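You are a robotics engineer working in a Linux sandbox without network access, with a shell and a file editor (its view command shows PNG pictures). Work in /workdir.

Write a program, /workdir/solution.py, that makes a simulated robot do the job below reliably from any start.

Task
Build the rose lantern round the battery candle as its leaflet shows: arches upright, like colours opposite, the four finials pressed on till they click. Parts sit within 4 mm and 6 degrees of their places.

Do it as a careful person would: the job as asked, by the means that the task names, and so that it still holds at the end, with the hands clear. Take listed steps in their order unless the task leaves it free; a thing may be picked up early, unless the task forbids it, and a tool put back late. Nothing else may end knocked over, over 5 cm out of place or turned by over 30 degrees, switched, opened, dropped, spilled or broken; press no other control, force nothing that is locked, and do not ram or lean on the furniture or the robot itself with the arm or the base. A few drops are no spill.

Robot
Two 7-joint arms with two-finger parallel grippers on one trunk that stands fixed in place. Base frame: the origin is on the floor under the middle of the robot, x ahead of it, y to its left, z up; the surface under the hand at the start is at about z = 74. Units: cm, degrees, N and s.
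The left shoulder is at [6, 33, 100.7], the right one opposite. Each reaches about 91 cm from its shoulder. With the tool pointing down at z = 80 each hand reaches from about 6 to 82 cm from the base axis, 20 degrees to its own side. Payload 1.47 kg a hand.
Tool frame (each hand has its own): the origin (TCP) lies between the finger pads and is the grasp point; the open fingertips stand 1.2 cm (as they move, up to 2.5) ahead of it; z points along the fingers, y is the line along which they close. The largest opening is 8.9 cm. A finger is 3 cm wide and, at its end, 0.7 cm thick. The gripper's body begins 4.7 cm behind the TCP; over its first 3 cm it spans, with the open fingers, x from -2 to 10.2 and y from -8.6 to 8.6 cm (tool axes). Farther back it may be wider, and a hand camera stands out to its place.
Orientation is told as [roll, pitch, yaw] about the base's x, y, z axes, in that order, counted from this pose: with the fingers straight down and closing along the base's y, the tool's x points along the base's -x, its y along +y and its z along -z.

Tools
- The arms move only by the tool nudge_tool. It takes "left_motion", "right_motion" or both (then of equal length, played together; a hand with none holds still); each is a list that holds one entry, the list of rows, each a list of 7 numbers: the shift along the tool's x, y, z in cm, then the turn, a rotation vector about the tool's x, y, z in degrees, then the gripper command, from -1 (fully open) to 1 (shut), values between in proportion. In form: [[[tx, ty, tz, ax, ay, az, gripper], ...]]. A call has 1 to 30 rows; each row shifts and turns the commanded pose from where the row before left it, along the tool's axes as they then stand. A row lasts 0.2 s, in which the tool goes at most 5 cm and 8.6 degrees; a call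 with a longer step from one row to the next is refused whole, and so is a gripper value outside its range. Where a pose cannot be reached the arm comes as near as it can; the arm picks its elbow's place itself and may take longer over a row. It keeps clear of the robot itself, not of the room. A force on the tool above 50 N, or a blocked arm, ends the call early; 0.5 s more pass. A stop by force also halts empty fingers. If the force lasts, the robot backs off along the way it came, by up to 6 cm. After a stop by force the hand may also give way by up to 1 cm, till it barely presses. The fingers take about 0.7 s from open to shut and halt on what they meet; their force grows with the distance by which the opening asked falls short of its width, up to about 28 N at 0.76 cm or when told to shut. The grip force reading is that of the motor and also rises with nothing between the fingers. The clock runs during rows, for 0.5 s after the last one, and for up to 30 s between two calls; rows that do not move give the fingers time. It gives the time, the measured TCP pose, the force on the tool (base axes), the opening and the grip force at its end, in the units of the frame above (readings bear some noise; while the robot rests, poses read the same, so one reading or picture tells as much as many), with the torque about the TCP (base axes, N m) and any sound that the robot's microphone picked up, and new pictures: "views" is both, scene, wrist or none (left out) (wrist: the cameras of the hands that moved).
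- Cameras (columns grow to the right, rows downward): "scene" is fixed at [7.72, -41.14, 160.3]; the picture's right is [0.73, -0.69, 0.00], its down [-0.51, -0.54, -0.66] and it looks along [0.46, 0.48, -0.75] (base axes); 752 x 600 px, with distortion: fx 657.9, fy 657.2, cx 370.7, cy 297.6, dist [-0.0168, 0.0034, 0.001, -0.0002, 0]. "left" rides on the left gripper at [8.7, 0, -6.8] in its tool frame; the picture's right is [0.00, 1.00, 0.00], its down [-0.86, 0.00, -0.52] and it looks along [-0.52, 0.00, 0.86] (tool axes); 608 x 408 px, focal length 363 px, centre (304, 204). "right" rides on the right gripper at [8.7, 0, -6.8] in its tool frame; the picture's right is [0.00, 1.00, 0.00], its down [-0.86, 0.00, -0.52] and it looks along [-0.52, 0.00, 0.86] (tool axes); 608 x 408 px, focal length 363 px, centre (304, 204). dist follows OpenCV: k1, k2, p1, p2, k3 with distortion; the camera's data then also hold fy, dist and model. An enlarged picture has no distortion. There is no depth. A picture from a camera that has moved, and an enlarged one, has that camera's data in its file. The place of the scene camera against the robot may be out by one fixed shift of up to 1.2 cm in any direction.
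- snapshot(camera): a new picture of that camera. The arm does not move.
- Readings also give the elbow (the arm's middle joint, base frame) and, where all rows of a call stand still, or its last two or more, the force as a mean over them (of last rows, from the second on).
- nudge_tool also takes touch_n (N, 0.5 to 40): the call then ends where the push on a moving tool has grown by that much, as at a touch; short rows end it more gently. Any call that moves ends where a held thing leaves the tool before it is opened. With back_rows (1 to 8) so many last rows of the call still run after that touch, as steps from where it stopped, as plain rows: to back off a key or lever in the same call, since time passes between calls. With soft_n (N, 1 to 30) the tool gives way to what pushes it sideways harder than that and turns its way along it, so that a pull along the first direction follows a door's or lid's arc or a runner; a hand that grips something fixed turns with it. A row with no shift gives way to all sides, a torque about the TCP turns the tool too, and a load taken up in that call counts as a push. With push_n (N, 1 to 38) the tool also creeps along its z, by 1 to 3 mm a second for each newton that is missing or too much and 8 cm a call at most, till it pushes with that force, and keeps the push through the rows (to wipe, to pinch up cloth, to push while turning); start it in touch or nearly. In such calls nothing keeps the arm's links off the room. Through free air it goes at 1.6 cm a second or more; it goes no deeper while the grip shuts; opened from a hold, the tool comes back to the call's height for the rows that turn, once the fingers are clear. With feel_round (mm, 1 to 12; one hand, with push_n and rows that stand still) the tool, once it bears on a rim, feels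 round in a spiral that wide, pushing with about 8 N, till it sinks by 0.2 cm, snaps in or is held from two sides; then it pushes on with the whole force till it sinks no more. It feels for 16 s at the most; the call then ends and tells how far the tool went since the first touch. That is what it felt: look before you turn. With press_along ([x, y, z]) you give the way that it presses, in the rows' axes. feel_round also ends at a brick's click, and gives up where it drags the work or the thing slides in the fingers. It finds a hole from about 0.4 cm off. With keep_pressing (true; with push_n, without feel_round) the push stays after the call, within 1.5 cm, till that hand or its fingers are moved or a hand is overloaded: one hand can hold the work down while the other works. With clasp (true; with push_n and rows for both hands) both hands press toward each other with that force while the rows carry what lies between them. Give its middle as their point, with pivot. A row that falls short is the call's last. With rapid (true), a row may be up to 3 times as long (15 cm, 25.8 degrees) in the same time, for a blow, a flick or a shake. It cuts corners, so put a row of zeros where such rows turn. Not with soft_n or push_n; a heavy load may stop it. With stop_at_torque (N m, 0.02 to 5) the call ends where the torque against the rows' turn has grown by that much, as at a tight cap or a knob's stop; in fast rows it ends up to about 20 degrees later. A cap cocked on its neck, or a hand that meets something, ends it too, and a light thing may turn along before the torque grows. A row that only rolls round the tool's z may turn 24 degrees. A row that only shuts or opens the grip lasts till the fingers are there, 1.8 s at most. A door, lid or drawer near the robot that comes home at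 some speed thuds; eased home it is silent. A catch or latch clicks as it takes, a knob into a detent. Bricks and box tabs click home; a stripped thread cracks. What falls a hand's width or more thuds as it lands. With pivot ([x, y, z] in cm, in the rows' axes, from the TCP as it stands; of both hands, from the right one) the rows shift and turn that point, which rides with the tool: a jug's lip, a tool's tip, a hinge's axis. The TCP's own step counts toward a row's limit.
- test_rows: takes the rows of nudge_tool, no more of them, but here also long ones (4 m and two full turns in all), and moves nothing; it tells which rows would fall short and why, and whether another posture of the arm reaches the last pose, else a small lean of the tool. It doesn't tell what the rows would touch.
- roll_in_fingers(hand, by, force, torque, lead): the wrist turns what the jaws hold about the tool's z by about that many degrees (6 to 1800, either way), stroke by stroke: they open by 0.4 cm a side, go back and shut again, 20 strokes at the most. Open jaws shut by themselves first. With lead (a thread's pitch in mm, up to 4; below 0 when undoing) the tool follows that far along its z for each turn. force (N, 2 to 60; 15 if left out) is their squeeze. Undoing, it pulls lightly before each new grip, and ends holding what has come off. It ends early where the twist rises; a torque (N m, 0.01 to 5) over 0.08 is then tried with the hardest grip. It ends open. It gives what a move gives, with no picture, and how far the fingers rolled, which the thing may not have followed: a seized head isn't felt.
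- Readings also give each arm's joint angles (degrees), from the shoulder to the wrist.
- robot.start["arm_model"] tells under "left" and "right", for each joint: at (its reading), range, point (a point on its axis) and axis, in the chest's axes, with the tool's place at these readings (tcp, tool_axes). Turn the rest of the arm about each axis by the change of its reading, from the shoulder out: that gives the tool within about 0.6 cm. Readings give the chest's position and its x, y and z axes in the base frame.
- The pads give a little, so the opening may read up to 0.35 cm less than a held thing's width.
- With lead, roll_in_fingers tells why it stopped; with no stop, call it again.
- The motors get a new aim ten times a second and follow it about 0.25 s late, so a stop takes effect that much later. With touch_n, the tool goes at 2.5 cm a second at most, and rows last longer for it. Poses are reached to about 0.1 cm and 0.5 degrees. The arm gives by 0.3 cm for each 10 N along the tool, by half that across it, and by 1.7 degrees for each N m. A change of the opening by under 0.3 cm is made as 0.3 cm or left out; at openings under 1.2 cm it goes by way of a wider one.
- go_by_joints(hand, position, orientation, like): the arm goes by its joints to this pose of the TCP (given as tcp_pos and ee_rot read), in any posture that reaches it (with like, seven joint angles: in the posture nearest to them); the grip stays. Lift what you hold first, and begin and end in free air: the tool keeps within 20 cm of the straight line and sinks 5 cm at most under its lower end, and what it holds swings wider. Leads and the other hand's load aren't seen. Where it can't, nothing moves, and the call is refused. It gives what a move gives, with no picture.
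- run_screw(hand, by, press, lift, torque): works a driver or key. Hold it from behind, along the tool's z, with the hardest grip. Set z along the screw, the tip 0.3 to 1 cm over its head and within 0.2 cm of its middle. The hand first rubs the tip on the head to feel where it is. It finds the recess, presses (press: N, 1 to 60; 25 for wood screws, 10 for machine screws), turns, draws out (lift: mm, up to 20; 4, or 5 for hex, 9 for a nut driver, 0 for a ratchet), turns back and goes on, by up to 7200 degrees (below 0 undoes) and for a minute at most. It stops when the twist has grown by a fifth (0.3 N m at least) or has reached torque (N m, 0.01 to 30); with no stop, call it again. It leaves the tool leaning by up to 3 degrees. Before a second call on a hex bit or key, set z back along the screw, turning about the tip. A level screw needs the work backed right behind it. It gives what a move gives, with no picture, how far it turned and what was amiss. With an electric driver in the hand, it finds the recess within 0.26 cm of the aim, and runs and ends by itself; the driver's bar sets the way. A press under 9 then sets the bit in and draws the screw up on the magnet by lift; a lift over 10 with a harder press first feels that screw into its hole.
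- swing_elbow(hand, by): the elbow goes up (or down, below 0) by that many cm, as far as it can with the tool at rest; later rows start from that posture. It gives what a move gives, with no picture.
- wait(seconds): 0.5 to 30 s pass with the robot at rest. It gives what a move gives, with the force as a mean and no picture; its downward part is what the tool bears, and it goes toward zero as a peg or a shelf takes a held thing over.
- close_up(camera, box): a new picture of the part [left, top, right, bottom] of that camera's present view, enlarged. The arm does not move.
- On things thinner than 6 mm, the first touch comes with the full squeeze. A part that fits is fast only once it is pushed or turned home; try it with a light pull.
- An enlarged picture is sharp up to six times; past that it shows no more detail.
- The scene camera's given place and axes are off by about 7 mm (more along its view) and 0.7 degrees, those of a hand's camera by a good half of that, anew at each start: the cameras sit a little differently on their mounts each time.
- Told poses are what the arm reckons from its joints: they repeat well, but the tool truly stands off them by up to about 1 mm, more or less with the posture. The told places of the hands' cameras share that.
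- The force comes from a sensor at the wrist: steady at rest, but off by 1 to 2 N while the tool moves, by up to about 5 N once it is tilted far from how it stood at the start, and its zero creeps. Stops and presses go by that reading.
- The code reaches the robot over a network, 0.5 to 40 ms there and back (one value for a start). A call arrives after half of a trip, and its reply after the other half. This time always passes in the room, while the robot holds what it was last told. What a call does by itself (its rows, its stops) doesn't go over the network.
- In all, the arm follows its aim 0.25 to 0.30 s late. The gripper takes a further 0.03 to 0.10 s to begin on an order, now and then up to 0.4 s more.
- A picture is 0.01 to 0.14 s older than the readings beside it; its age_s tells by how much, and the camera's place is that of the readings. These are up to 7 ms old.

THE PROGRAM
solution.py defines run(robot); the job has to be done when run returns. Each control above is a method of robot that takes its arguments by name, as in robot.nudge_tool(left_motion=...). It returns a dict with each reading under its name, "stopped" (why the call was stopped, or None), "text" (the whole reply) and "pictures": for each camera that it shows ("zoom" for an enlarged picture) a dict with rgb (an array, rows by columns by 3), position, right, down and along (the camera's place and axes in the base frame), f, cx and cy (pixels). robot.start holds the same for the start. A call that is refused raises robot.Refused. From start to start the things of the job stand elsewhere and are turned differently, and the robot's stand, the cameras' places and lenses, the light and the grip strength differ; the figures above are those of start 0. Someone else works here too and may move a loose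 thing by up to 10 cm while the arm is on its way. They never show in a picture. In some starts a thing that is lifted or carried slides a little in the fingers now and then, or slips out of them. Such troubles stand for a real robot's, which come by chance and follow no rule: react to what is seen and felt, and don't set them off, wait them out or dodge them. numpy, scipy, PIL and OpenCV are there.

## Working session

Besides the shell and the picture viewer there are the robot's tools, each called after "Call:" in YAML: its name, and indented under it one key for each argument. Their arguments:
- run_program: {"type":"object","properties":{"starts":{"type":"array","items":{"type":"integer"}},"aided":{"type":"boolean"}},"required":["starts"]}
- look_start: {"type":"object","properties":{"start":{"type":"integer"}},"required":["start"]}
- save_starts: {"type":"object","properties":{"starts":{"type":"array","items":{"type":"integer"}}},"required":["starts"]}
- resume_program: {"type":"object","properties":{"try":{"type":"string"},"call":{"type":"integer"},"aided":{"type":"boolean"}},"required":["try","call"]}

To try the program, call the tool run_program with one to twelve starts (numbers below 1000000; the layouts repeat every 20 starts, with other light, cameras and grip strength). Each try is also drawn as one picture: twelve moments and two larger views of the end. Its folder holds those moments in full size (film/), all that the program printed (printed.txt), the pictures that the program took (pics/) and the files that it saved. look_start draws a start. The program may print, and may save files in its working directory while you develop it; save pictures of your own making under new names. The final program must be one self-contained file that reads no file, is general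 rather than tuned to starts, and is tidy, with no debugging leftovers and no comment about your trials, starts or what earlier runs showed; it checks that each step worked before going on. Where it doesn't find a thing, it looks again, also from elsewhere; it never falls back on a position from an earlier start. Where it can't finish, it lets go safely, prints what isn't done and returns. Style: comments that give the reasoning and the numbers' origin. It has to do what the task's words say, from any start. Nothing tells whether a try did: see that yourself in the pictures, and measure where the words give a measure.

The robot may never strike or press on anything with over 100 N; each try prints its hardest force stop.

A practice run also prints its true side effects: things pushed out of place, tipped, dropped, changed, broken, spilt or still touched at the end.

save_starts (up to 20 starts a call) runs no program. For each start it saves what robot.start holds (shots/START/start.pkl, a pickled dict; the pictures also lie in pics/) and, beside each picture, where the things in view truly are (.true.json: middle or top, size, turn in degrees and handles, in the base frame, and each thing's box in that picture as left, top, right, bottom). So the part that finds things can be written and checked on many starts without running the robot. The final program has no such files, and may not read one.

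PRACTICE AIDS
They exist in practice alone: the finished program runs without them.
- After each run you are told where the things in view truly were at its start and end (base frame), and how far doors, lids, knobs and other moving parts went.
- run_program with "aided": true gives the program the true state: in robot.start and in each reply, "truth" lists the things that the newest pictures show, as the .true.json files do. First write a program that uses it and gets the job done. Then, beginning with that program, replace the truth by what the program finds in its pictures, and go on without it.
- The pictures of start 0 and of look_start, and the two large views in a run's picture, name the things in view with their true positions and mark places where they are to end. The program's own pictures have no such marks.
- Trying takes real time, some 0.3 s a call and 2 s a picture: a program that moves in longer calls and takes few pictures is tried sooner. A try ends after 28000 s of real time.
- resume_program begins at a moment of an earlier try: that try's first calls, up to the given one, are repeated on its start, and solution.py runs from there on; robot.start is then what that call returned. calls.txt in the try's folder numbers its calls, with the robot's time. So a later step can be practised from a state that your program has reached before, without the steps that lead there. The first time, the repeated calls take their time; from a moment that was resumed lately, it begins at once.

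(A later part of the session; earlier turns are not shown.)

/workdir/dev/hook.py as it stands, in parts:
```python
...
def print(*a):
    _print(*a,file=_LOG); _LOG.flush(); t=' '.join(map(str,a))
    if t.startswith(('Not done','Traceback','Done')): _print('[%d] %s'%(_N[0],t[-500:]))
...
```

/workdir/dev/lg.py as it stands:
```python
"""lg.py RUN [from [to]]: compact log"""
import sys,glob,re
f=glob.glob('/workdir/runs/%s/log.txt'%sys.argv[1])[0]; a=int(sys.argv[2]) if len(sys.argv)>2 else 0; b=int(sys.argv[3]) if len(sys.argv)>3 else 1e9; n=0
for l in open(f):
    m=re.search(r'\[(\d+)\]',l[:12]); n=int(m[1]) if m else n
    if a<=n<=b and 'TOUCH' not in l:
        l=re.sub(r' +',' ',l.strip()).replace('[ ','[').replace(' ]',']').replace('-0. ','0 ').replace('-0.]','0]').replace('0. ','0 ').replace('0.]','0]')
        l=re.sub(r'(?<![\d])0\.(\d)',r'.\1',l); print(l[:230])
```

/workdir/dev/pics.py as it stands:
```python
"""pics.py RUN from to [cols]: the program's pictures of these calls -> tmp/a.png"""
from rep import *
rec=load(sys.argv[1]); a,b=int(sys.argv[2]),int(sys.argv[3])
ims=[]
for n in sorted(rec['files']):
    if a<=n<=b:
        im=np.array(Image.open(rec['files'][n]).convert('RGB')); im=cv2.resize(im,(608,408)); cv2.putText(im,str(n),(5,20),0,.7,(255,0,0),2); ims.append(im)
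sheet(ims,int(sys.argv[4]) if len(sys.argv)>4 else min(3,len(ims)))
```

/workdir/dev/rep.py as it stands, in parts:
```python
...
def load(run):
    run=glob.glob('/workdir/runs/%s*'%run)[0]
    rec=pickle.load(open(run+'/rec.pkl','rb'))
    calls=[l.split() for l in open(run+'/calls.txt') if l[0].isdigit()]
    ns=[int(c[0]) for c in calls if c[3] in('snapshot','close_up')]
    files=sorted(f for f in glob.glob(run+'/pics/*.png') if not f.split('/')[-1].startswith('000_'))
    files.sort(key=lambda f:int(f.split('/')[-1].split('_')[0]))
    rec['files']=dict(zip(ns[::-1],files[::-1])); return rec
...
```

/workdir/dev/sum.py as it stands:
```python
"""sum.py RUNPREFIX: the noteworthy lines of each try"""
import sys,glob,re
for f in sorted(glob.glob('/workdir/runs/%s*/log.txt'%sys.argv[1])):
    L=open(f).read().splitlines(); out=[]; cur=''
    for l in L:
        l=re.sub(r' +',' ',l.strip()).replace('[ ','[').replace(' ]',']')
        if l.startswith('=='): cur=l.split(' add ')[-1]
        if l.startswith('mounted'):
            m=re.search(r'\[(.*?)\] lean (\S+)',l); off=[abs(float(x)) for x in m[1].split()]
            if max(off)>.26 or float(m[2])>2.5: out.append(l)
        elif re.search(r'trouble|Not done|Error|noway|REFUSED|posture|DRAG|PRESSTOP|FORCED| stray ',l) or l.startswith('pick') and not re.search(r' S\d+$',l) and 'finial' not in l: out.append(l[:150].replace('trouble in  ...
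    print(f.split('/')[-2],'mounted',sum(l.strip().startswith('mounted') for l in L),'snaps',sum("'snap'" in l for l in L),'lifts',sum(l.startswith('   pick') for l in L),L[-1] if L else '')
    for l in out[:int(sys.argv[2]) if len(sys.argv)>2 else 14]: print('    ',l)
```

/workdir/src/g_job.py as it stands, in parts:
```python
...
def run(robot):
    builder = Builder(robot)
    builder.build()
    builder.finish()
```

```bash
cd /workdir; python dev/sum.py 032_start1/ 40 | cut -c1-150;  python - <<'EOF'
import subprocess
for k in (1,):
    print(subprocess.run('python dev/sum.py 032_start%d 40 | awk "/^032/{n++} n<2" | cut -c1-150'%k,shell=True,capture_output=True,text=True).stdout)
EOF
python dev/sum.py 032_start9 70 | grep -v ' stray .*true err' | cut -c1-150
```

```text
032_start1 mounted 5 snaps 0 lifts 19 cpu 501 s
     [135] FORCED post [43.7 35.3 97.4]
     [135] !mount: forced
     [155] stray post post?(35.1,32.7,76.8|L117 h-147) 56+38 64+44 55+42 60+31 true err [1.01 0.24 1.99] tilt 90
     [165] stray post post?(34.1,32.5,74.7|L89 h-137) 86+75 60+60 36+21 51+53 true err [0.05 -0.03 -0.06] tilt 90
     pick left post(34.1,32.5,74.7|L89 h-137) tool yaw -137 tilt 0 C6
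     [170] posture left [38. 35. 81.] [-28. -12. 26. 159. 9. 32. 31.] plan [-4. -11. 0. 159. -0. 32. 38.]
     [190] stray post post?(37.1,8.2,74.7|L89 h179) 89+58 66+29 89+58 66+31 true err [0.08 -0.07 -0.11] tilt 90
     pick right post(37.1,8.2,74.7|L89 h179) tool yaw -180 tilt 44 R2
     [223] FORCED red [49.9 21.9 83.2]
     [223] !mount: forced
     [244] stray red red?(50.2,21.8,79.2|-90) 76+17 11+-43 0+-59 62+9 true err [0.02 -0.07 -0.27] tilt 3
     [252] stray red red?(50.2,21.8,79.3|89) 91+36 0+0 0+0 67+23 true err [-0. -0.11 -0.19] tilt 3
     [260] !travel: the red slipped out of the fingers
     [280] stray red red?(52.9,21.8,80.3|L30 h0) 92+70 20+-15 17+-28 84+52 true err [0.05 -0.11 -0.02] tilt 31
     [280] stray green None 65+0 45+-8 29+0 45+-3
     [288] stray red red?(52.9,21.8,80.4|L30 h0) 95+68 0+0 0+0 83+53 true err [0.02 -0.09 0.08] tilt 31
     [297] !pick: the fingers didn't get the red
     [318] stray red red?(52.1,21.6,80.4|L28 h0) 96+68 22+5 0+-55 88+52 true err [0.04 -0.07 0.] tilt 29
     [318] stray green green?(63.7,21.9,79.3|L4 h177) 75+19 76+15 0+-55 56+9 true err [0.08 -0.21 -0.16] tilt 4
     [318] stray green None 0+0 0+0 0+0 0+-2
     [326] stray red red?(52.1,21.6,80.4|L28 h0) 96+68 0+0 0+0 83+53 true err [0.02 -0.06 0.04] tilt 29
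     [335] !pick: the fingers didn't get the red
     [355] stray red red?(51.6,21.1,80.4|L25 h0) 89+56 34+-3 0+-49 82+43 true err [-0.04 -0.15 -0.06] tilt 25
     [355] stray green None 56+2 2+0 3+0 38+-2
     [363] stray red red?(51.6,21.2,80.6|L25 h0) 96+68 48+39 0+0 86+53 true err [-0.03 -0.11 0.05] tilt 25
     [372] !pick: the fingers didn't get the red
     [392] stray red red?(50.6,20.5,80.5|L24 h0) 94+68 29+2 0+-60 86+52 true err [0.02 -0.09 -0.] tilt 25
     [392] stray green green?(52.0,22.0,78.7|L4 h-2) 77+-2 26+-12 60+-2 34+-11 true err [-0.27 -0.08 -0.82] tilt 4
     [400] stray red red?(50.6,20.5,80.6|L25 h0) 93+53 67+28 61+22 84+44 true err [-0.02 -0.12 0.07] tilt 25
     [409] !pick: the fingers didn't get the red
     [429] stray red red?(50.1,20.5,80.5|L22 h0) 91+55 30+-19 0+-58 86+41 true err [0.03 -0.07 -0.07] tilt 22
     [429] stray green None 0+4 0+0 0+0 0+4
     [437] stray red red?(50.1,20.5,80.7|L22 h0) 93+67 0+0 0+0 85+53 true err [-0.03 -0.12 0.06] tilt 22
     [446] !pick: the fingers didn't get the red
     [466] stray red red?(49.3,20.7,80.5|L20 h0) 89+51 42+-1 0+-55 84+36 true err [-0.04 -0.09 -0.16] tilt 21
     [466] stray green None 58+4 17+-17 0+-55 43+3
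     [474] stray red red?(49.2,20.7,80.7|L20 h0) 95+65 0+0 0+0 90+51 true err [-0.06 -0.07 0.03] tilt 21
     [483] !pick: the fingers didn't get the red
     [503] stray red red?(48.5,20.7,80.6|L18 h0) 80+37 88+-10 38+-22 76+25 true err [-0.03 -0.18 -0.08] tilt 19
     [503] stray green None 41+-5 27+-12 24+-7 28+-8

032_start9 mounted 12 snaps 2 lifts 34 cpu 657 s
     [82] FORCED post [59.7 -12.5 87.9]
     [82] !mount: forced
     [108] DRAG post(61.4,-13.4,74.8|L89 h-96)
     pick right post(57.9,-11.4,74.8|L89 h-96) tool yaw -96 tilt 44 R2
     [157] FORCED post [66.7 -26.5 81.2]
     [157] !mount: forced
     pick right post(63.5,-36.0,75.2|L89 h-57) tool yaw -237 tilt 0 C7
     pick right post(43.0,-0.1,74.8|L89 h-29) tool yaw -29 tilt 44 R2
     [243] FORCED post [73.7 -6.5 79.9]
     [243] !mount: forced
     [308] !travel: the right hand has no free way
     noway right [60. 12. 88.1] -> [61. 11.9 88.3] yaw -89 tilt 0 [39. 58. 3. 44. -2. 79. -49.] [38. 76. 1. 32. 1. 97. -52.]
     [312] !pick: the red isn't where it was seen
     [338] !travel: the right hand has no free way
     noway right [60.1 12. 88.2] -> [61. 11.9 88.3] yaw -269 tilt 0 [40. 58. -1. 42. 1. 80. 130.] [38. 75. 1. 32. 1. 96. 129.]
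     [445] FORCED green [69.5 13.6 87.3]
     [445] !mount: forced
     pick right green(68.6,12.4,76.2|L89 h-179) tool yaw -179 tilt 44 R1
     [477] posture right [62. 12. 81.] [42. 47. 1. 86. -72. 31. 102.] plan [66. 50. -30. 90. -39. 17. 86.]
     [484] REFUSED go_by_joints it found no way there; nothing moved
     [486] REFUSED go_by_joints it found no way there; nothing moved
     [543] FORCED finial [54.9 -8.1 89.]
     [543] !set_down: forced
     [639] DRAG finial(66.0,-45.9,75.2|L90 h1)
     [658] !travel: the finial slipped out of the fingers
     [680] stray finial None 15+-58 18+-73 14+-74 14+-58
     [687] !pick: the finial isn't where it was seen
     [708] stray finial None 9+-64 16+-74 20+-75 21+-65
     [715] !pick: the finial isn't where it was seen
     [736] stray finial None 72+-15 58+-11 71+-13 53+-11
     [742] !pick: the finial isn't where it was seen
     [763] stray finial None 16+-58 20+-74 12+-84 17+-58
     [789] stray finial None 0+0 0+0 0+0 0+0
     [789] !examine: the finial isn't where it was seen
     [811] stray finial None 27+-58 18+-73 16+-74 19+-58
     [818] !pick: the finial isn't where it was seen
     [839] stray finial None 20+-70 14+-74 14+-77 20+-67
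     [856] FORCED finial [46.6 -8.1 77.8]
     [856] !set_down: forced
     [877] stray finial None 72+-16 74+-12 65+-20 69+-15
     [934] !pick: the finial isn't where it was seen
     [956] stray finial None 72+-20 54+-20 20+-58 75+-13
     [964] !pick: the finial isn't where it was seen
     [985] stray finial None 16+-58 17+-73 13+-58
     [1033] DRAG finial(76.5,-10.7,88.4|L157 h45)
     [1048] DRAG finial(80.4,-12.8,75.1|L173 h-112)
     [1050] !drag: the left hand has no free way
     [1068] stray finial None 15+-65 15+-74 21+-65
     [1068] !add: no finial is to be seen
     [1086] stray finial None 15+-58 12+-60 18+-58
     [1090] DRAG finial(80.6,-12.4,74.9|L89 h48)
     [1091] !drag: the left hand has no free way
     [1091] DRAG finial(80.6,-12.4,74.9|L89 h48)
     [1091] !drag: the left hand has no free way
     [1113] stray finial None 18+-58 17+-74 12+-58
     [1117] DRAG finial(80.7,-12.4,74.9|L89 h48)
     [1118] !drag: the left hand has no free way
     [1118] DRAG finial(80.7,-12.4,74.9|L89 h48)
```

```bash
cd /workdir && python dev/lg.py 032_start1 252 336 | cut -c1-170; python dev/pics.py 032_start1 281 296
```

```text
[252] stray red panel red?(50.2,21.8,79.3|89) 91+36 0+0 0+0 67+23 true err [0 -.11 -.19] tilt 3
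[252] examined red(50.2,21.8,79.3|89) true err [0 -.11 -.19] tilt 3
pick left red(50.2,21.8,79.3|89) tool yaw 89 tilt 0 S0
[256] fit red panel 92 [.02 -.02 0] [3.3 0 0]
[257] at [-.1 .04 0] rot [0 0 .1] F [.2 -.2 -.4] w 1.76
[258] at [-.04 .03 .11] rot [0 -.2 .2] F [1.5 -.3 -.6] w .21
[260] nudge_tool stopped in row 4 (left hand): the held thing left the tool; the commanded pose is now the measured one
[260] trouble in travel: the red panel slipped out of the fingers
Looking again: the red panel slipped out of the fingers.
[280] stray red panel red?(52.9,21.8,80.3|L30 h0) 92+70 20+-15 17+-28 84+52 true err [.05 -.11 -.02] tilt 31
[280] stray green panel None 65+0 45+-8 29+0 45+-3
[280] found plinth(56.2,-1.7,75.2|84) red(60.2,21.9,79.5|89) green(65.2,21.9,79.6|89) crown(62.0,-21.9,75.6|0) finial?(68.8,-33.9,75.7|0) finial?(54.0,-31.1,75.7|0) finia
== [280] t=557.9 add red panel
[288] stray red panel red?(52.9,21.8,80.4|L30 h0) 95+68 0+0 0+0 83+53 true err [.02 -.09 .08] tilt 31
[288] examined red(52.9,21.8,80.4|L30 h0) true err [.02 -.09 .08] tilt 31
pick left red(52.9,21.8,80.4|L30 h0) tool yaw 89 tilt 0 S1
[293] fit red panel 95 [.01 0 0] [.5 -.2 .3]
[294] at [-.01 .04 -.01] rot [-.1 -.3 0] F [.4 -.2 -.4] w 1.76
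[295] at [.11 .04 .13] rot [.1 -.8 .1] F [2.2 -.3 2.3] w 1.07
[297] trouble in pick: the fingers didn't get the red panel
Looking again: the fingers didn't get the red panel.
[318] stray red panel red?(52.1,21.6,80.4|L28 h0) 96+68 22+5 0+-55 88+52 true err [.04 -.07 0] tilt 29
[318] stray green panel green?(63.7,21.9,79.3|L4 h177) 75+19 76+15 0+-55 56+9 true err [.08 -.21 -.16] tilt 4
[318] stray green panel None 0+0 0+0 0+0 0+-2
[318] found plinth(56.1,-1.7,75.2|84) red(58.6,21.9,79.4|L4 h178) crown(62.0,-21.9,75.6|0) finial?(68.8,-33.9,75.7|0) finial?(54.0,-31.0,75.7|0) finial?(53.1,-22.9,75.7|0
== [318] t=657.2 add red panel
[326] stray red panel red?(52.1,21.6,80.4|L28 h0) 96+68 0+0 0+0 83+53 true err [.02 -.06 .04] tilt 29
[326] examined red(52.1,21.6,80.4|L28 h0) true err [.02 -.06 .04] tilt 29
pick left red(52.1,21.6,80.4|L28 h0) tool yaw 89 tilt 0 S1
[331] fit red panel 92 [.01 .01 0] [.9 0 .3]
[332] at [-.01 .07 0] rot [-.1 -.2 -.1] F [1. -.3 -.5] w 1.85
[333] at [.13 .01 .3] rot [0 -.7 .1] F [1.3 .4 5.4] w .92
[335] trouble in pick: the fingers didn't get the red panel
Looking again: the fingers didn't get the red panel.
```

View /workdir/tmp/a.png

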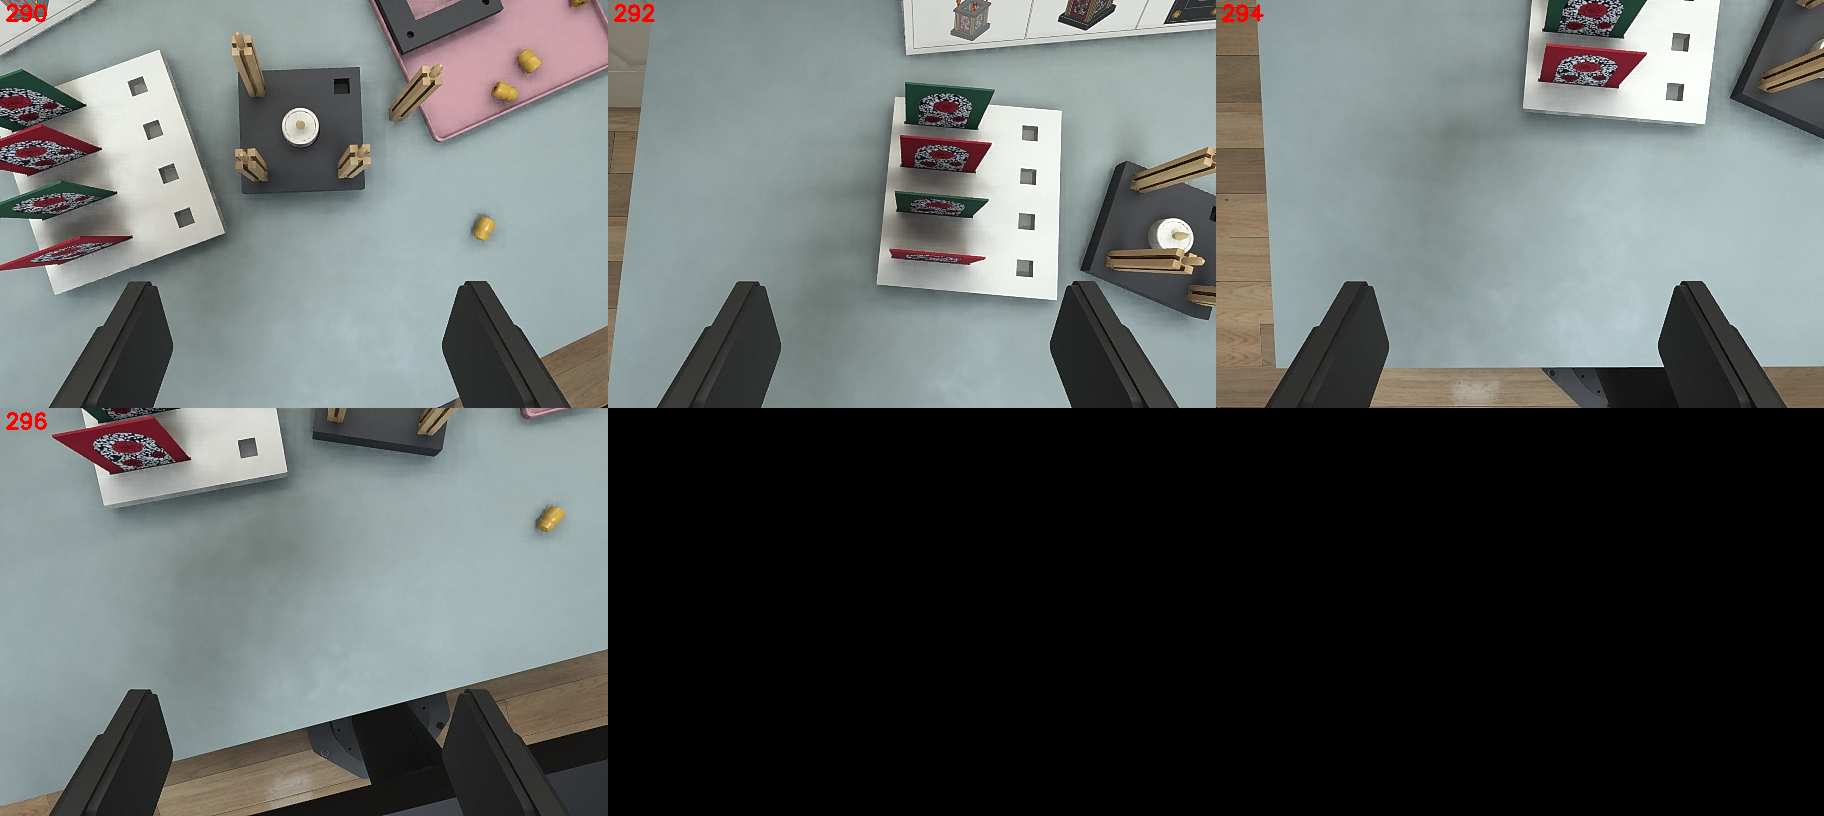

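```bash
cd /workdir && sed -i "s|run=glob.glob('/workdir/runs/%s\*'%run)\[0\]|run=sorted(glob.glob('/workdir/runs/%s*'%run))[0]|" dev/rep.py && sed -i "s|sorted(glob.glob('/workdir/runs/%s\*/log.txt'%sys.argv\[1\]))|sorted(glob.glob('/workdir/runs/%s/log.txt'%sys.argv[1]) or glob.glob('/workdir/runs/%s*/log.txt'%sys.argv[1]))|" dev/sum.py && python dev/pics.py 032_start1 281 296 2
```

```text
(no output)
```

View /workdir/tmp/a.png

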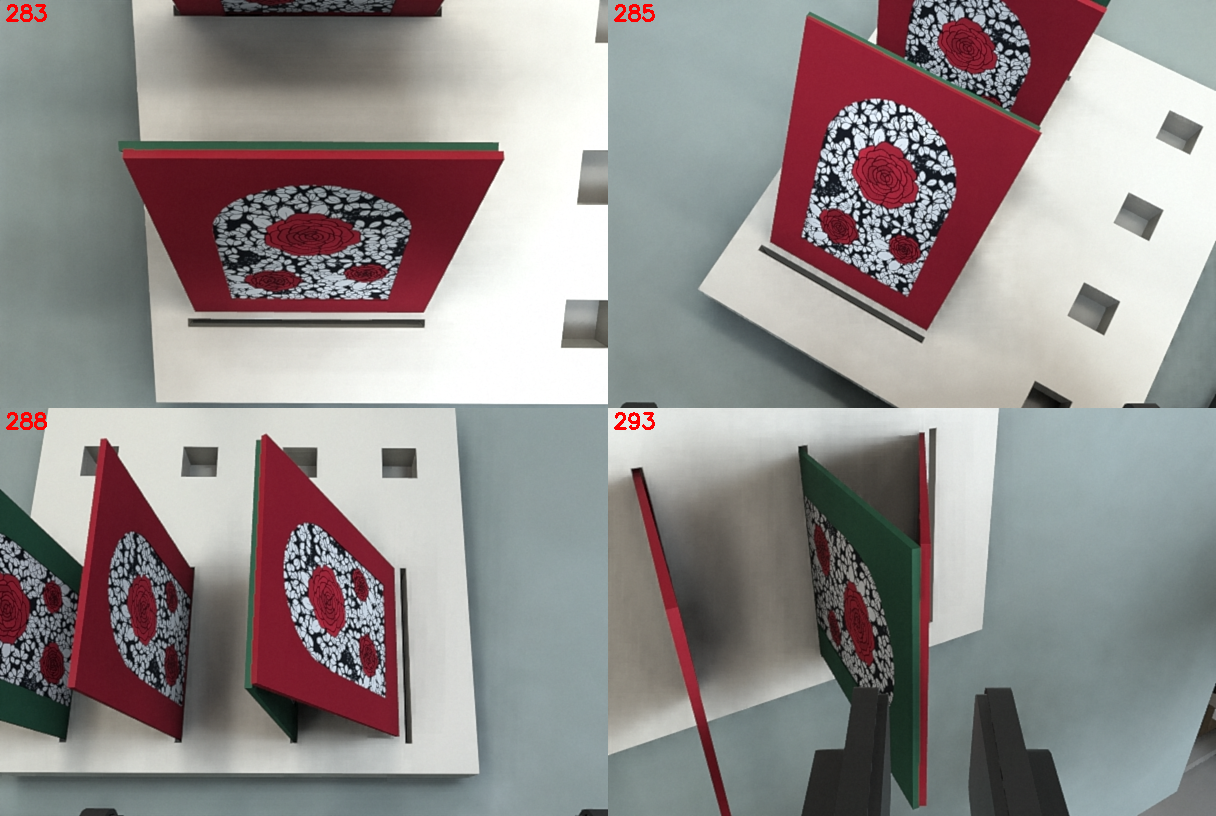

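```bash
cd /workdir && python dev/lg.py 032_start9 632 745 | grep -v found | cut -c1-150; python dev/lg.py 032_start9 1005 1050 | grep -v found | cut -c1-190;  python dev/lg.py 032_start9 300 345 | grep -v found | cut -c1-170
```

```text
[635] fit plinth 76/32/32/0/93/84/43/0/39/62/90 [-.03 -.04 -.02] [0 -.1 .2] | finial 85 [-.02 .07 .03] [-.2 -.1 0]
mounted finial [-.03 .01 .04] lean .3
== [635] t=1323.4 add finial
[639] fit finial 92 [.03 .02 -.01] [0 .1 2.]
[639] examined finial(66.0,-45.9,75.2|L90 h1) true err [.07 -.1 .04] tilt 92
[639] DRAG finial(66.0,-45.9,75.2|L90 h1)
[643] at [-1.16 -.85 3.26] rot [-151.4 -62.5 -40.4] F [-.7 -.3 0] w .0
[644] at [.14 3.79 .59] rot [-.2 -.4 -.1] F [-1.5 -1.1 7.8] w .0
[649] fit finial 92 [.04 -.02 -.01] [0 0 -3.8]
[649] examined finial(66.6,-42.7,75.2|L89 h-3) true err [.03 -.07 .04] tilt 90
pick right finial(66.6,-42.7,75.2|L89 h-3) tool yaw 86 tilt 0 C10
[654] fit finial 67 [0 0 0] [0 0 -.1]
[655] at [.2 -.02 .31] rot [-.3 -.2 .1] F [-.2 -.6 4.4] w 4.16
[656] at [.22 -.07 .49] rot [-.3 -.3 .1] F [-.1 -1. 6.1] w 2.48
[658] nudge_tool stopped in row 1 (right hand): the held thing left the tool; the commanded pose is now the measured one
[658] trouble in travel: the finial slipped out of the fingers
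Looking again: the finial slipped out of the fingers.
[680] stray finial None 15+-58 18+-73 14+-74 14+-58
== [680] t=1409.3 add finial
[682] fit finial 60 [.18 .07 0] [0 0 0]
[682] examined finial(67.2,-42.1,75.7|0) true err [.27 .14 .05] tilt 157
pick right finial(67.2,-42.1,75.7|0) tool yaw -89 tilt 16 S1
[687] fit finial 48 [.39 .16 0] [0 0 0]
[687] trouble in pick: the finial isn't where it was seen
Looking again: the finial isn't where it was seen.
[708] stray finial None 9+-64 16+-74 20+-75 21+-65
== [708] t=1471.5 add finial
[710] fit finial 62 [.18 .07 0] [0 0 0]
[710] examined finial(67.2,-42.1,75.6|0) true err [.26 .15 .05] tilt 157
pick right finial(67.2,-42.1,75.6|0) tool yaw 89 tilt 0 S0
[715] fit finial 33 [.07 -.1 0] [0 0 0]
[715] trouble in pick: the finial isn't where it was seen
Looking again: the finial isn't where it was seen.
[736] stray finial None 72+-15 58+-11 71+-13 53+-11
== [736] t=1538.1 add finial
[739] fit finial 51 [-.1 .02 0] [0 0 1.8]
[739] examined finial(73.1,-40.8,75.2|L90 h-168) true err [-.22 -.16 .05] tilt 90
pick right finial(73.1,-40.8,75.2|L90 h-168) tool yaw -168 tilt 22 C8
[742] fit finial 33 [.04 0 0] [0 0 .7]
[742] trouble in pick: the finial isn't where it was seen
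Looking again: the finial isn't where it was seen.
[1006] fit plinth 79/5/68/56/78/0/17/16/23/0/68/86/91 [-.01 0 -.01] [.2 0 .1] | finial 76 [-.01 .02 0] [.2 0 0]
[1006] fit plinth 79/5/68/56/78/0/17/16/23/0/68/86/91 [-.01 0 -.01] [.2 0 .1] | finial 78 [-.04 .02 .01] [.3 .3 0]
[1006] fit plinth 80/5/68/56/86/0/17/16/19/0/69/86/91 [-.01 .01 -.01] [.2 0 .1] | finial 51 [.24 .02 .09] [-.3 -1.5 0]
[1006] fit plinth 80/5/65/56/85/0/17/16/19/0/70/84/90 [-.01 0 -.01] [.2 0 .1] | finial 44 [.26 .01 -.21] [-.4 -1.1 0]
[1006] fit plinth 79/5/68/56/85/0/12/16/23/0/70/84/90 [-.01 0 0] [.2 0 .1] | finial 50 [.24 .01 -.03] [-.4 1. 0]
[1009] at [.18 .05 -.01] rot [-.1 0 0] F [.3 -.2 1.] w 1.68
[1010] at [-.05 -.01 -.03] rot [.1 -.4 0] F [1. 0 4.1] w 1.68
[1011] at [.08 0 -.08] rot [.4 -.5 0] F [.5 .3 7.5] w 1.68
[1012] at [.18 .03 -.09] rot [.6 -.9 0] F [.6 .4 10.5] w 1.68
[1013] at [.07 .04 -.12] rot [.7 -1.2 0] F [1.4 .4 13.8] w 1.68
[1014] at [.1 .05 -.14] rot [.8 -1.7 0] F [1.3 .4 17.1] w 1.68
[1015] at [.08 .07 -.16] rot [.9 -2. 0] F [1.9 0 20.1] w 1.68
[1016] at [.13 .07 -.2] rot [1. -2.3 0] F [1.7 .1 23.2] w 1.68
[1017] at [.1 .06 -.25] rot [1.1 -2.5 .1] F [2.1 1.1 25.8] w 1.68
[1018] at [.09 .06 -.26] rot [1.1 -2.8 0] F [1.7 .9 29.7] w 1.68
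[1019] nudge_tool stopped in row 4 (right hand): the arm was blocked (hand on something outside); the commanded pose is now the measured one {'stops so far': 1}
[1019] at [.17 .02 -.23] rot [1.2 -3. 0] F [0 .2 2.1] w 1.68
[1020] nudge_tool {'stops so far': 1}
[1021] nudge_tool {'stops so far': 1}
[1022] nudge_tool {'stops so far': 1}
[1023] fit plinth 82/51/0/71/0/0/37/0/0/0/59/0/0 [-.05 -.01 .05] [.2 0 .1] | finial 14 [-.04 .11 0] [-.1 -.1 0]
[1024] nudge_tool {'stops so far': 1}
[1025] go_by_joints {'stops so far': 1}
[1026] nudge_tool {'stops so far': 1}
[1027] go_by_joints {'stops so far': 1}
[1028] fit finial 49 [.12 -.08 0] [0 0 -1.2]
[1029] go_by_joints {'stops so far': 1}
[1031] nudge_tool {'stops so far': 1}
[1032] go_by_joints {'stops so far': 1}
[1033] fit plinth 77/78/0/72/59/0/0/46/9/0/77/0/0 [.05 -.02 -.08] [.1 .1 .1]
[1033] stray finial finial?(76.5,-10.7,88.4|L157 h45) 88+27 86+27 0+0 88+26 true err [.02 -.09 .03] tilt 157
[1033] examined finial(76.5,-10.7,88.4|L157 h45) true err [.02 -.09 .03] tilt 157
[1033] DRAG finial(76.5,-10.7,88.4|L157 h45)
[1034] nudge_tool {'stops so far': 1}
[1035] go_by_joints {'stops so far': 1}
[1036] nudge_tool {'stops so far': 1}
[1037] nudge_tool {'stops so far': 1}
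[1038] at [-1.31 -.06 3.47] rot [-173.7 -.3 -47.] F [-.4 .1 1.7] w .0
[1039] nudge_tool {'heard': 'thud', 'stops so far': 1}
[1039] at [3.97 -1.08 .04] rot [.1 .7 -.5] F [.4 -.3 -.5] w .0
[1040] nudge_tool {'stops so far': 1}
[1041] nudge_tool {'stops so far': 1}
[1042] go_by_joints {'stops so far': 1}
[1044] go_by_joints {'stops so far': 1}
[1046] nudge_tool {'stops so far': 1}
[1047] go_by_joints {'stops so far': 1}
[1048] stray finial finial?(80.4,-12.8,75.1|L173 h-112) 43+41 0+0 11+-68 45+46 true err [-.19 -.5 .27] tilt 90
[1048] examined finial(80.4,-12.8,75.1|L173 h-112) true err [-.19 -.5 .27] tilt 90
[1048] DRAG finial(80.4,-12.8,75.1|L173 h-112)
[1049] go_by_joints {'stops so far': 1}
[1050] nudge_tool {'stops so far': 1}
[1050] trouble in drag: the left hand has no free way
Looking again: the left hand has no free way.
[302] fit plinth 89/68/93/90/92 [.02 .03 .05] [0 -.1 0] | post 86 [-.01 0 0] [0 .2 .2]
mounted post [-.04 .02 -.04] lean .3
== [302] t=633.9 add red panel
pick right red(60.3,12.0,79.4|89) tool yaw -90 tilt 0 S0
[308] fit red panel 94 [.08 .07 0] [-4.1 0 .4]
[308] trouble in travel: the right hand has no free way
noway right [60 12. 88.1] -> [61. 11.9 88.3] yaw -89 tilt 0 [39. 58. 3. 44. -2. 79. -49.] [38. 76. 1. 32. 1. 97. -52.]
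Trying another way: the right hand has no free way.
== [308] t=647.8 add red panel
pick right red(60.3,11.9,79.6|L4 h0) tool yaw -89 tilt 17 S2
[312] fit red panel 48 [-.23 .05 0] [-.7 0 -.1]
[312] trouble in pick: the red panel isn't where it was seen
Looking again: the red panel isn't where it was seen.
== [334] t=687.5 add red panel
pick right red(60.4,12.0,79.4|-269) tool yaw -269 tilt 0 S0
[338] fit red panel 94 [-.08 -.03 0] [4. 0 0]
[338] trouble in travel: the right hand has no free way
noway right [60.1 12. 88.2] -> [61. 11.9 88.3] yaw -269 tilt 0 [40 58. -1. 42. 1. 80 130] [38. 75. 1. 32. 1. 96. 129.]
Looking again: the right hand has no free way.
```

```bash
cd /workdir && wc -l src/*.py && ls dev runs | head -80
```

```text
   229 src/a_base.py
   244 src/b_hand.py
   218 src/c_shapes.py
   488 src/d_vision.py
   103 src/e_grips.py
   254 src/f_cell.py
   494 src/g_job.py
    20 src/t_survey.py
  2050 total
dev:
data.py
drop.py
ed.py
hook.py
kin.py
lg.py
lib0.py
m1.py
m2.py
m3.py
m4.py
mc.py
mk.py
mont.py
mot.py
off.py
pics.py
plan.py
rep.py
showlog.py
st.py
stray.py
sub.py
sum.py
vis0.py

runs:
002_start4
003_start4
004_start4
005_start4
006_start4
007_start9
008_start0
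008_start1
008_start2
008_start3
008_start4
008_start5
008_start6
008_start7
008_start8
008_start9
009_start10
009_start11
009_start12
009_start13
009_start14
009_start15
009_start16
009_start17
009_start18
009_start19
010_start4
011_start4
012_start4
013_start4
014_start4
015_start4
016_start4
017_start4
018_start4
019_start4
020_start4
021_start0
021_start1
021_start2
022_start22
022_start29
022_start30
022_start32
023_start30
023_start32
024_start30
025_start30
026_start32
027_start20
027_start21
027_start23
```

```bash
cd /workdir && cat src/f_cell.py
```

```text
# ---------------------------------------------------------------- what stands where

KIT = {CANDLE: 1, POST: 4, RED: 2, GREEN: 2, CROWN: 1, FINIAL: 4}
TABLE_BOX = (Pose([60, 0, TABLE - TOUCHABLE - 10]), np.array([42, 120, 10.0]))
SHELF_BOX = (Pose([100, 0, 140]), np.array([22, 120, 20.0]))

SHOULDER = POST_SHOULDER - SOCKET_DEEP    # the crown's seat, over the plinth's top
SIDES = [Pose(R @ (4.5 * Y), R) for R in (turn(Z, a) for a in (0, 90, 180, 270))]
PLACES = {CANDLE: [Pose(-RECESS_DEEP * Z)],
          POST: [Pose(corner - SOCKET_DEEP * Z) for corner in CORNERS],
          RED: SIDES,
          GREEN: SIDES,
          CROWN: [Pose(SHOULDER * Z)],
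          FINIAL: [Pose(corner + (SHOULDER + CROWN_THICK) * Z) for corner in CORNERS]}


def opposite(pairs):
    """Whether, of these (part, place), the panels of one colour and only those face each other."""
    panels = [(part.shape, slot.p) for part, slot in pairs if part.shape in PANELS]
    return all((a is b) == (flat_distance(p, -q) < 1) for (a, p), (b, q) in itertools.combinations(panels, 2))


class Cell:
    """The robot and what it knows of the table."""

    def __init__(self, robot):
        self.robot, self.reply, self.clicks = robot, robot.start, 0
        self.hands = []
        self.hands += [Hand(self, "left"), Hand(self, "right")]
        self.scenery, self.floors, self.rails, self.bare = UNSEEN, [], [], None
        self.plinth, self.rack_at = None, None
        self.loose, self.mounted = [], {}    # mounted: each part's place in the plinth's frame

    def note(self, reply):
        self.reply = reply
        self.clicks += any(sound in str(reply.get("heard")) for sound in ("snap", "click"))
        return reply

    def lantern(self):
        return [self.plinth, *self.mounted] if self.plinth else []

    def parts(self, but=None):
        return [part for part in self.lantern() + self.loose if part is not but]

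    def obstacles(self, but=None):
        """The rails' boxes cover both ways that they may run; for a part within them, touch has to tell."""
        among = but and clearance(np.r_[but.middle[:2], TABLE, 0][None], self.rails) < 0
        return [TABLE_BOX, SHELF_BOX, *self.scenery, *self.rails * (not among),
                *(box for part in self.parts(but) for box in part.boxes())]

    def floor_at(self, p, near=TABLE):
        """Of the level tops under and over a spot, the one nearest to that height."""
        boxes = self.floors + self.rails + [box for part in self.lantern() for box in part.boxes() if box[1].min() > 0.35]
        tops = [pose.p[2] + half[2] for pose, half in boxes if (np.abs(pose.inverse().at(p)) < half)[:2].all()]
        return min(tops, key=lambda z: abs(z - near), default=TABLE)

    def open_places(self, shape):
        taken = [slot for part, slot in self.mounted.items() if PLACES[part.shape] is PLACES[shape]]
        return [slot for slot in PLACES[shape] if all(flat_distance(slot.p, other.p) > 1 for other in taken)]

    def seats(self, part):
        """Every pose in the plinth's frame that the part may take."""
        return [seat for slot in self.open_places(part.shape) for seat in alike(part.shape, slot)
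                if opposite([(part, slot), *self.mounted.items()])]

    def seat_of(self, part):
        """The seat that the part is in, or None. A finial may still sit high on its pin."""
        for seat in self.seats(part):
            off = (self.plinth.pose @ seat).inverse() @ part.pose
            if flat_distance(off.p, 0) < 0.6 and abs(off.p[2]) < (0.9 if part.shape is FINIAL else 0.35) \
                    and (lean(off) if part.shape in ROUND else angle_of(off.R)) < 6:
                return seat
        return None

    def level_pose(self, part):
        """The exact standing or lying pose on a known floor that the part's pose amounts to; None if it is propped up."""
        pose, middle, low = part.pose, part.middle, part.corners()[:, 2].min()
        floor = self.floor_at(middle, low)
        if stands(pose):    # by its top, which is what gets gripped
            level = upright(np.r_[(2 * middle - pose.p)[:2], floor], pose.yaw)
        else:
            level = lying(part.shape, upright(np.r_[middle[:2], floor], heading(pose.R[:, 2])))
        return level if angle_of(pose.R.T @ level.R) < 5 and abs((level.p - pose.p)[2]) < 0.5 else None

    def resting(self, part):
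        """The freedom of a part at rest. On a floor it can only slide and turn; a panel leans by 2 degrees in its slot."""
        level = self.level_pose(part)
        if not level:
            return any_way(part, 0.12)
        part.pose = level
        if not stands(level):
            return Freedom([part], [0.3, 0.3, 0.03], [0.1, 0.4, 5], upright(part.middle, heading(level.R[:, 2])))
        swing = [2 if part.shape in PANELS else 0.3, 0.3, 0.01 if part.shape in ROUND else 5]
        return Freedom([part], [0.3, 0.3, 0.03], swing, Pose(2 * part.middle - level.p, level.R))

    def put_lantern(self, pose):
        self.plinth.pose = upright(np.r_[pose.p[:2], TABLE + PLINTH_HIGH], pose.yaw)
        for part, slot in self.mounted.items():
            part.pose = self.plinth.pose @ slot

    def lantern_freedom(self, rise=0.08):
        """The lantern stands level on the table; it only seems to rise and lean by what an arm is off its reading."""
        self.put_lantern(self.plinth.pose)
        return Freedom(self.lantern(), [0.2, 0.2, rise], [0.15, 0.15, 1.0])

    def begin(self):
        """Both hands go up, back from the leaflet, and into the posture that the plans assume."""
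        for hand in self.hands:
            hand.go(hand.aim.at_height(max(hand.aim.p[2], 104)), 3)
            hand.go(Pose([min(hand.aim.p[0], 40), hand.aim.p[1], 106], hand.aim.R), 3)
        for hand in sorted(self.hands, key=lambda hand: -abs(hand.aim.p[1])):
            hand.rest()

    def look_round(self, round_):
        """Pictures from each empty hand, 40 cm over the table. Later rounds look from other places, and at the near edge."""
        views, (dx, dy) = [], [(0, 0), (2, 5), (-2, -6), (3, -3)][round_ % 4]
        strip = GROUND[(np.abs(GROUND[..., 0] - 38) < 6) & (np.abs(GROUND[..., 1]) < 30)][::7] + TABLE * Z
        for hand in self.hands:
            if hand.load:
                continue
            hand.other.rest()
            hand.grip(FULL_OPEN)
            own = []
            for x, y, yaw, tilt in ((51, 3, -25, 33), (58, 25, 0, 40), (46, 29, 0, 27), (41, 12, -15, 25))[:3 + (round_ > 0)]:
                hand.travel(Pose([x + dx, (y + dy) * hand.sign, 104], tool_axes(180 + yaw * hand.sign, tilt)))
                own.append(hand.look())
            # The strip along the table's near edge is mostly bare: its colour tells the camera's cast and gain.
            table = [sample(view.rgb, view.pixels(strip)[None])[0][view.shows(strip)] for view in own]
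            hand.balance = np.array([135, 150, 150]) / np.median(np.vstack(table), 0)
            views += own
        keep_to_table(views)
        return views

    def calibrate(self, hand):
        """Finds how the camera sits on its mount: only the right answer shows the plinth in one place from all sides."""
        hand.other.rest()
        self.put_lantern(self.plinth.pose)
        p, views = self.plinth.pose.p, []
        outward = heading(p - hand.arm.shoulder)
        for yaw, tilt, away in ((0, 35, 17), (75, 12, 12), (115, 25, 19), (-115, 25, 19), (-75, 12, 12), (0, 5, 11)):
            # Nearest to the wished view among those in reach and clear of things; the plinth shows between the fingers.
            choices = [(more + 2 * far, Pose(p - (away + far) * R[:, 2] - 2 * R[:, 0], R))
                       for more in (0, 10, 20, 30) for far in (0, 3, 6, 10)
                       for R in [tool_axes(outward + 180 + yaw * (1 - more / 50), tilt + more * (tilt < 30))]]
            tools = [tool for _, tool in choices]
            cost = effort(hand, tools, hand.balls() + [0, 0, 0, 1.5], 0, self.obstacles()) + [c / 10 for c, _ in choices]
            with contextlib.suppress(NoWay):
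                hand.travel_to_best(tools, cost)
                views.append(hand.look(self.plinth.corners()))
        if len(views) < 3:
            raise NoWay(f"the {hand.side} hand can't get round the plinth")
        poses = []
        for view in views:    # each on its own first, since the mount may be out by more than the edges' spacing
            part = Part(PLINTH, self.plinth.pose)
            if fit([view], [Freedom([part], [0.6, 0.6, 0.2], [0.4, 0.4, 2])], self.loose, reach=1.5)[part] < 0.5:
                raise Trouble("the plinth isn't where it was")
            poses.append(part.pose)
        # In each view, mount and plinth together must account for the offset seen.
        A = np.vstack([np.hstack([view.camera.R, -np.eye(3, 2)]) for view in views])
        b = np.concatenate([self.plinth.pose.p - pose.p for pose in poses])
        x = np.linalg.solve(A.T @ A + np.diag([0.02] * 3 + [0.001] * 2), A.T @ b)
        hand.mount[:3] += x[:3]
        self.plinth.pose = upright(self.plinth.pose.p + np.r_[x[3:], 0], poses[0].yaw)
        share = fit(views, [self.lantern_freedom(0.01)], self.loose, reach=0.3, calibrate=True)[self.plinth]
        if share < 0.7:
            raise Trouble(f"the {hand.side} camera's views of the plinth don't agree")
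        hand.calibrated = True

    def verified(self, views, freedom, reach=1.2):
        """Fits parts that move as one in the three views that show them best; gives the share of their edges found."""
        first, corners = freedom.parts[0], freedom.parts[0].corners()
        best = sorted(views, key=lambda v: flat_distance(v.camera.p, corners.mean(0)) / 60 - v.shows(corners).mean())[:3]
        for view in best:
            view.slack[:] = 0
        return fit(best, [freedom], self.parts(first), reach=reach, slack=0.08)[freedom]

    def find_plinth(self, views):
        """By the plinth's top or, once that is covered, by the crown's; what is mounted tells which way round."""
        crown = [slot for part, slot in self.mounted.items() if part.shape is CROWN]
        top = TABLE + PLINTH_HIGH
        poses = find_squares(views, top + crown[0].p[2] + CROWN_THICK, 6, True) if crown \
            else find_squares(views, top, 6.5, None if self.mounted else False)
        before, best = self.plinth, (0.4, None)
        self.plinth = None
        for pose in poses[:3] + ([before.pose] if before else []):
            for turned in alike(PLINTH, pose.at_height(top)) if self.mounted else [pose]:
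                parts = [Part(PLINTH, turned)] + [Part(part.shape, turned @ slot) for part, slot in self.mounted.items()]
                share = self.verified(views, Freedom(parts, [0.5, 0.5, 0.05], [0.1, 0.1, 3]))
                if before:
                    share += 0.03 * np.cos(np.radians(turned.yaw - before.pose.yaw))
                best = max(best, (share, parts[0].pose), key=lambda entry: entry[0])
        self.plinth = before
        if best[1] is None:
            raise Trouble("the plinth isn't to be seen")
        self.plinth = before or Part(PLINTH, None)
        self.put_lantern(best[1])

    def missing(self, shape):
        return KIT[shape] - sum(part.shape is shape for part in self.parts())

    def find_loose(self, views):
        """Of each kind, the likeliest parts that stand as they do in the rack or the tray; gives the doubtful ones."""
        finders = {POST: (find_posts, [0.7, 0.7, 12], 0.55),
                   RED: (lambda views: find_panels(views, "red"), [2, 0.5, 3], 0.45),
                   GREEN: (lambda views: find_panels(views, "green"), [2, 0.5, 3], 0.45),
                   CROWN: (find_crowns, [0.5, 0.5, 3], 0.55),
                   CANDLE: (find_candles, [0.3, 0.3, 1], 0.55)}
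        first, before, self.loose, shares = self.bare is None, [part for part in self.loose if part.sure], [], {}
        for shape, (finder, swing, least) in finders.items():
            poses = finder(views) + [part.pose for part in before if part.shape is shape] if self.missing(shape) else []
            found = [Part(shape, pose) for pose in poses if self.in_the_open(pose.p) and lean(pose) < 4]
            shares.update({part: self.verified(views, Freedom([part], [0.4, 0.4, 0.15], swing)) for part in found})
            for part in sorted(found, key=lambda part: -shares[part]):
                # At a new place after a mishap, it may only look like one that stands there.
                part.sure = first or shares[part] > 0.8 or any(
                    other.shape is shape and flat_distance(other.middle, part.middle) < 1 for other in before)
                if shares[part] > least and part.sure and self.missing(shape) and all(
                        flat_distance(part.middle, other.middle) > 1.5 for other in self.loose):
                    self.loose.append(part)
            if shape is GREEN:
                if first and len(self.loose) < 3:
                    raise Trouble("the rack isn't to be seen")
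                self.rack_at = np.mean([part.pose.p for part in self.loose], 0) if first else self.rack_at
                self.scenery, self.floors = find_scenery(views, self.rack_at)
        for part in self.loose:
            if part.shape is CROWN and self.floor_at(part.pose.p) > TABLE and abs(part.pose.p[2] - TABLE - RAIL_TOP) < 0.4:
                self.rails = [(part.pose.at_height(TABLE), np.array([*half, RAIL_TOP])) for half in ((3.3, 6.4), (6.4, 3.3))]
            part.sure = bool(self.level_pose(part))
        flames = [part.pose.p for part in self.parts() if part.shape is CANDLE]
        spots = [pose.p for pose in find_finials(views)
                 if self.in_the_open(pose.p) and all(flat_distance(pose.p, p) > 2 for p in flames)]
        self.loose += [Part(FINIAL, upright(np.r_[p[:2], self.floor_at(p)]), False) for p in spots[:self.missing(FINIAL)]]
        return [part for part in shares if not part.sure]

    def find_stray(self, views, shape, near=None, guesses=()):
        """The likeliest part of that kind that no known one accounts for, however it lies; or None."""
        evidence = Evidence(views, shape, self.parts(), self.scenery)
        seats = [self.plinth.pose @ slot for slot in self.open_places(shape)]
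        best = (0.7, None)    # its share of edges found and its colours' merit, together
        for pose in evidence.likeliest([*guesses, *seats, *evidence.poses(near)]):
            part = Part(shape, plainest(shape, pose), False)
            merit = self.verified(views, any_way(part, 0.3), 0.8) + evidence.merit(part.pose)
            part.pose = plainest(shape, part.pose)
            best = max(best, (merit, part), key=lambda entry: entry[0])
        return best[1]

    def in_the_open(self, p):
        """Not a mounted part, nor a picture on the leaflet or the rose on the shirt."""
        if self.mounted and np.abs(self.plinth.pose.inverse().at(p)[:2]).max() < 6.5:
            return False
        tall = [(pose, half) for pose, half in self.scenery if half[2] > 3 and self.scenery is not UNSEEN]
        return all(clearance(np.r_[p[:2], z, 0][None], tall) > 0 for z in TABLE + np.arange(1, 26, 3))
```

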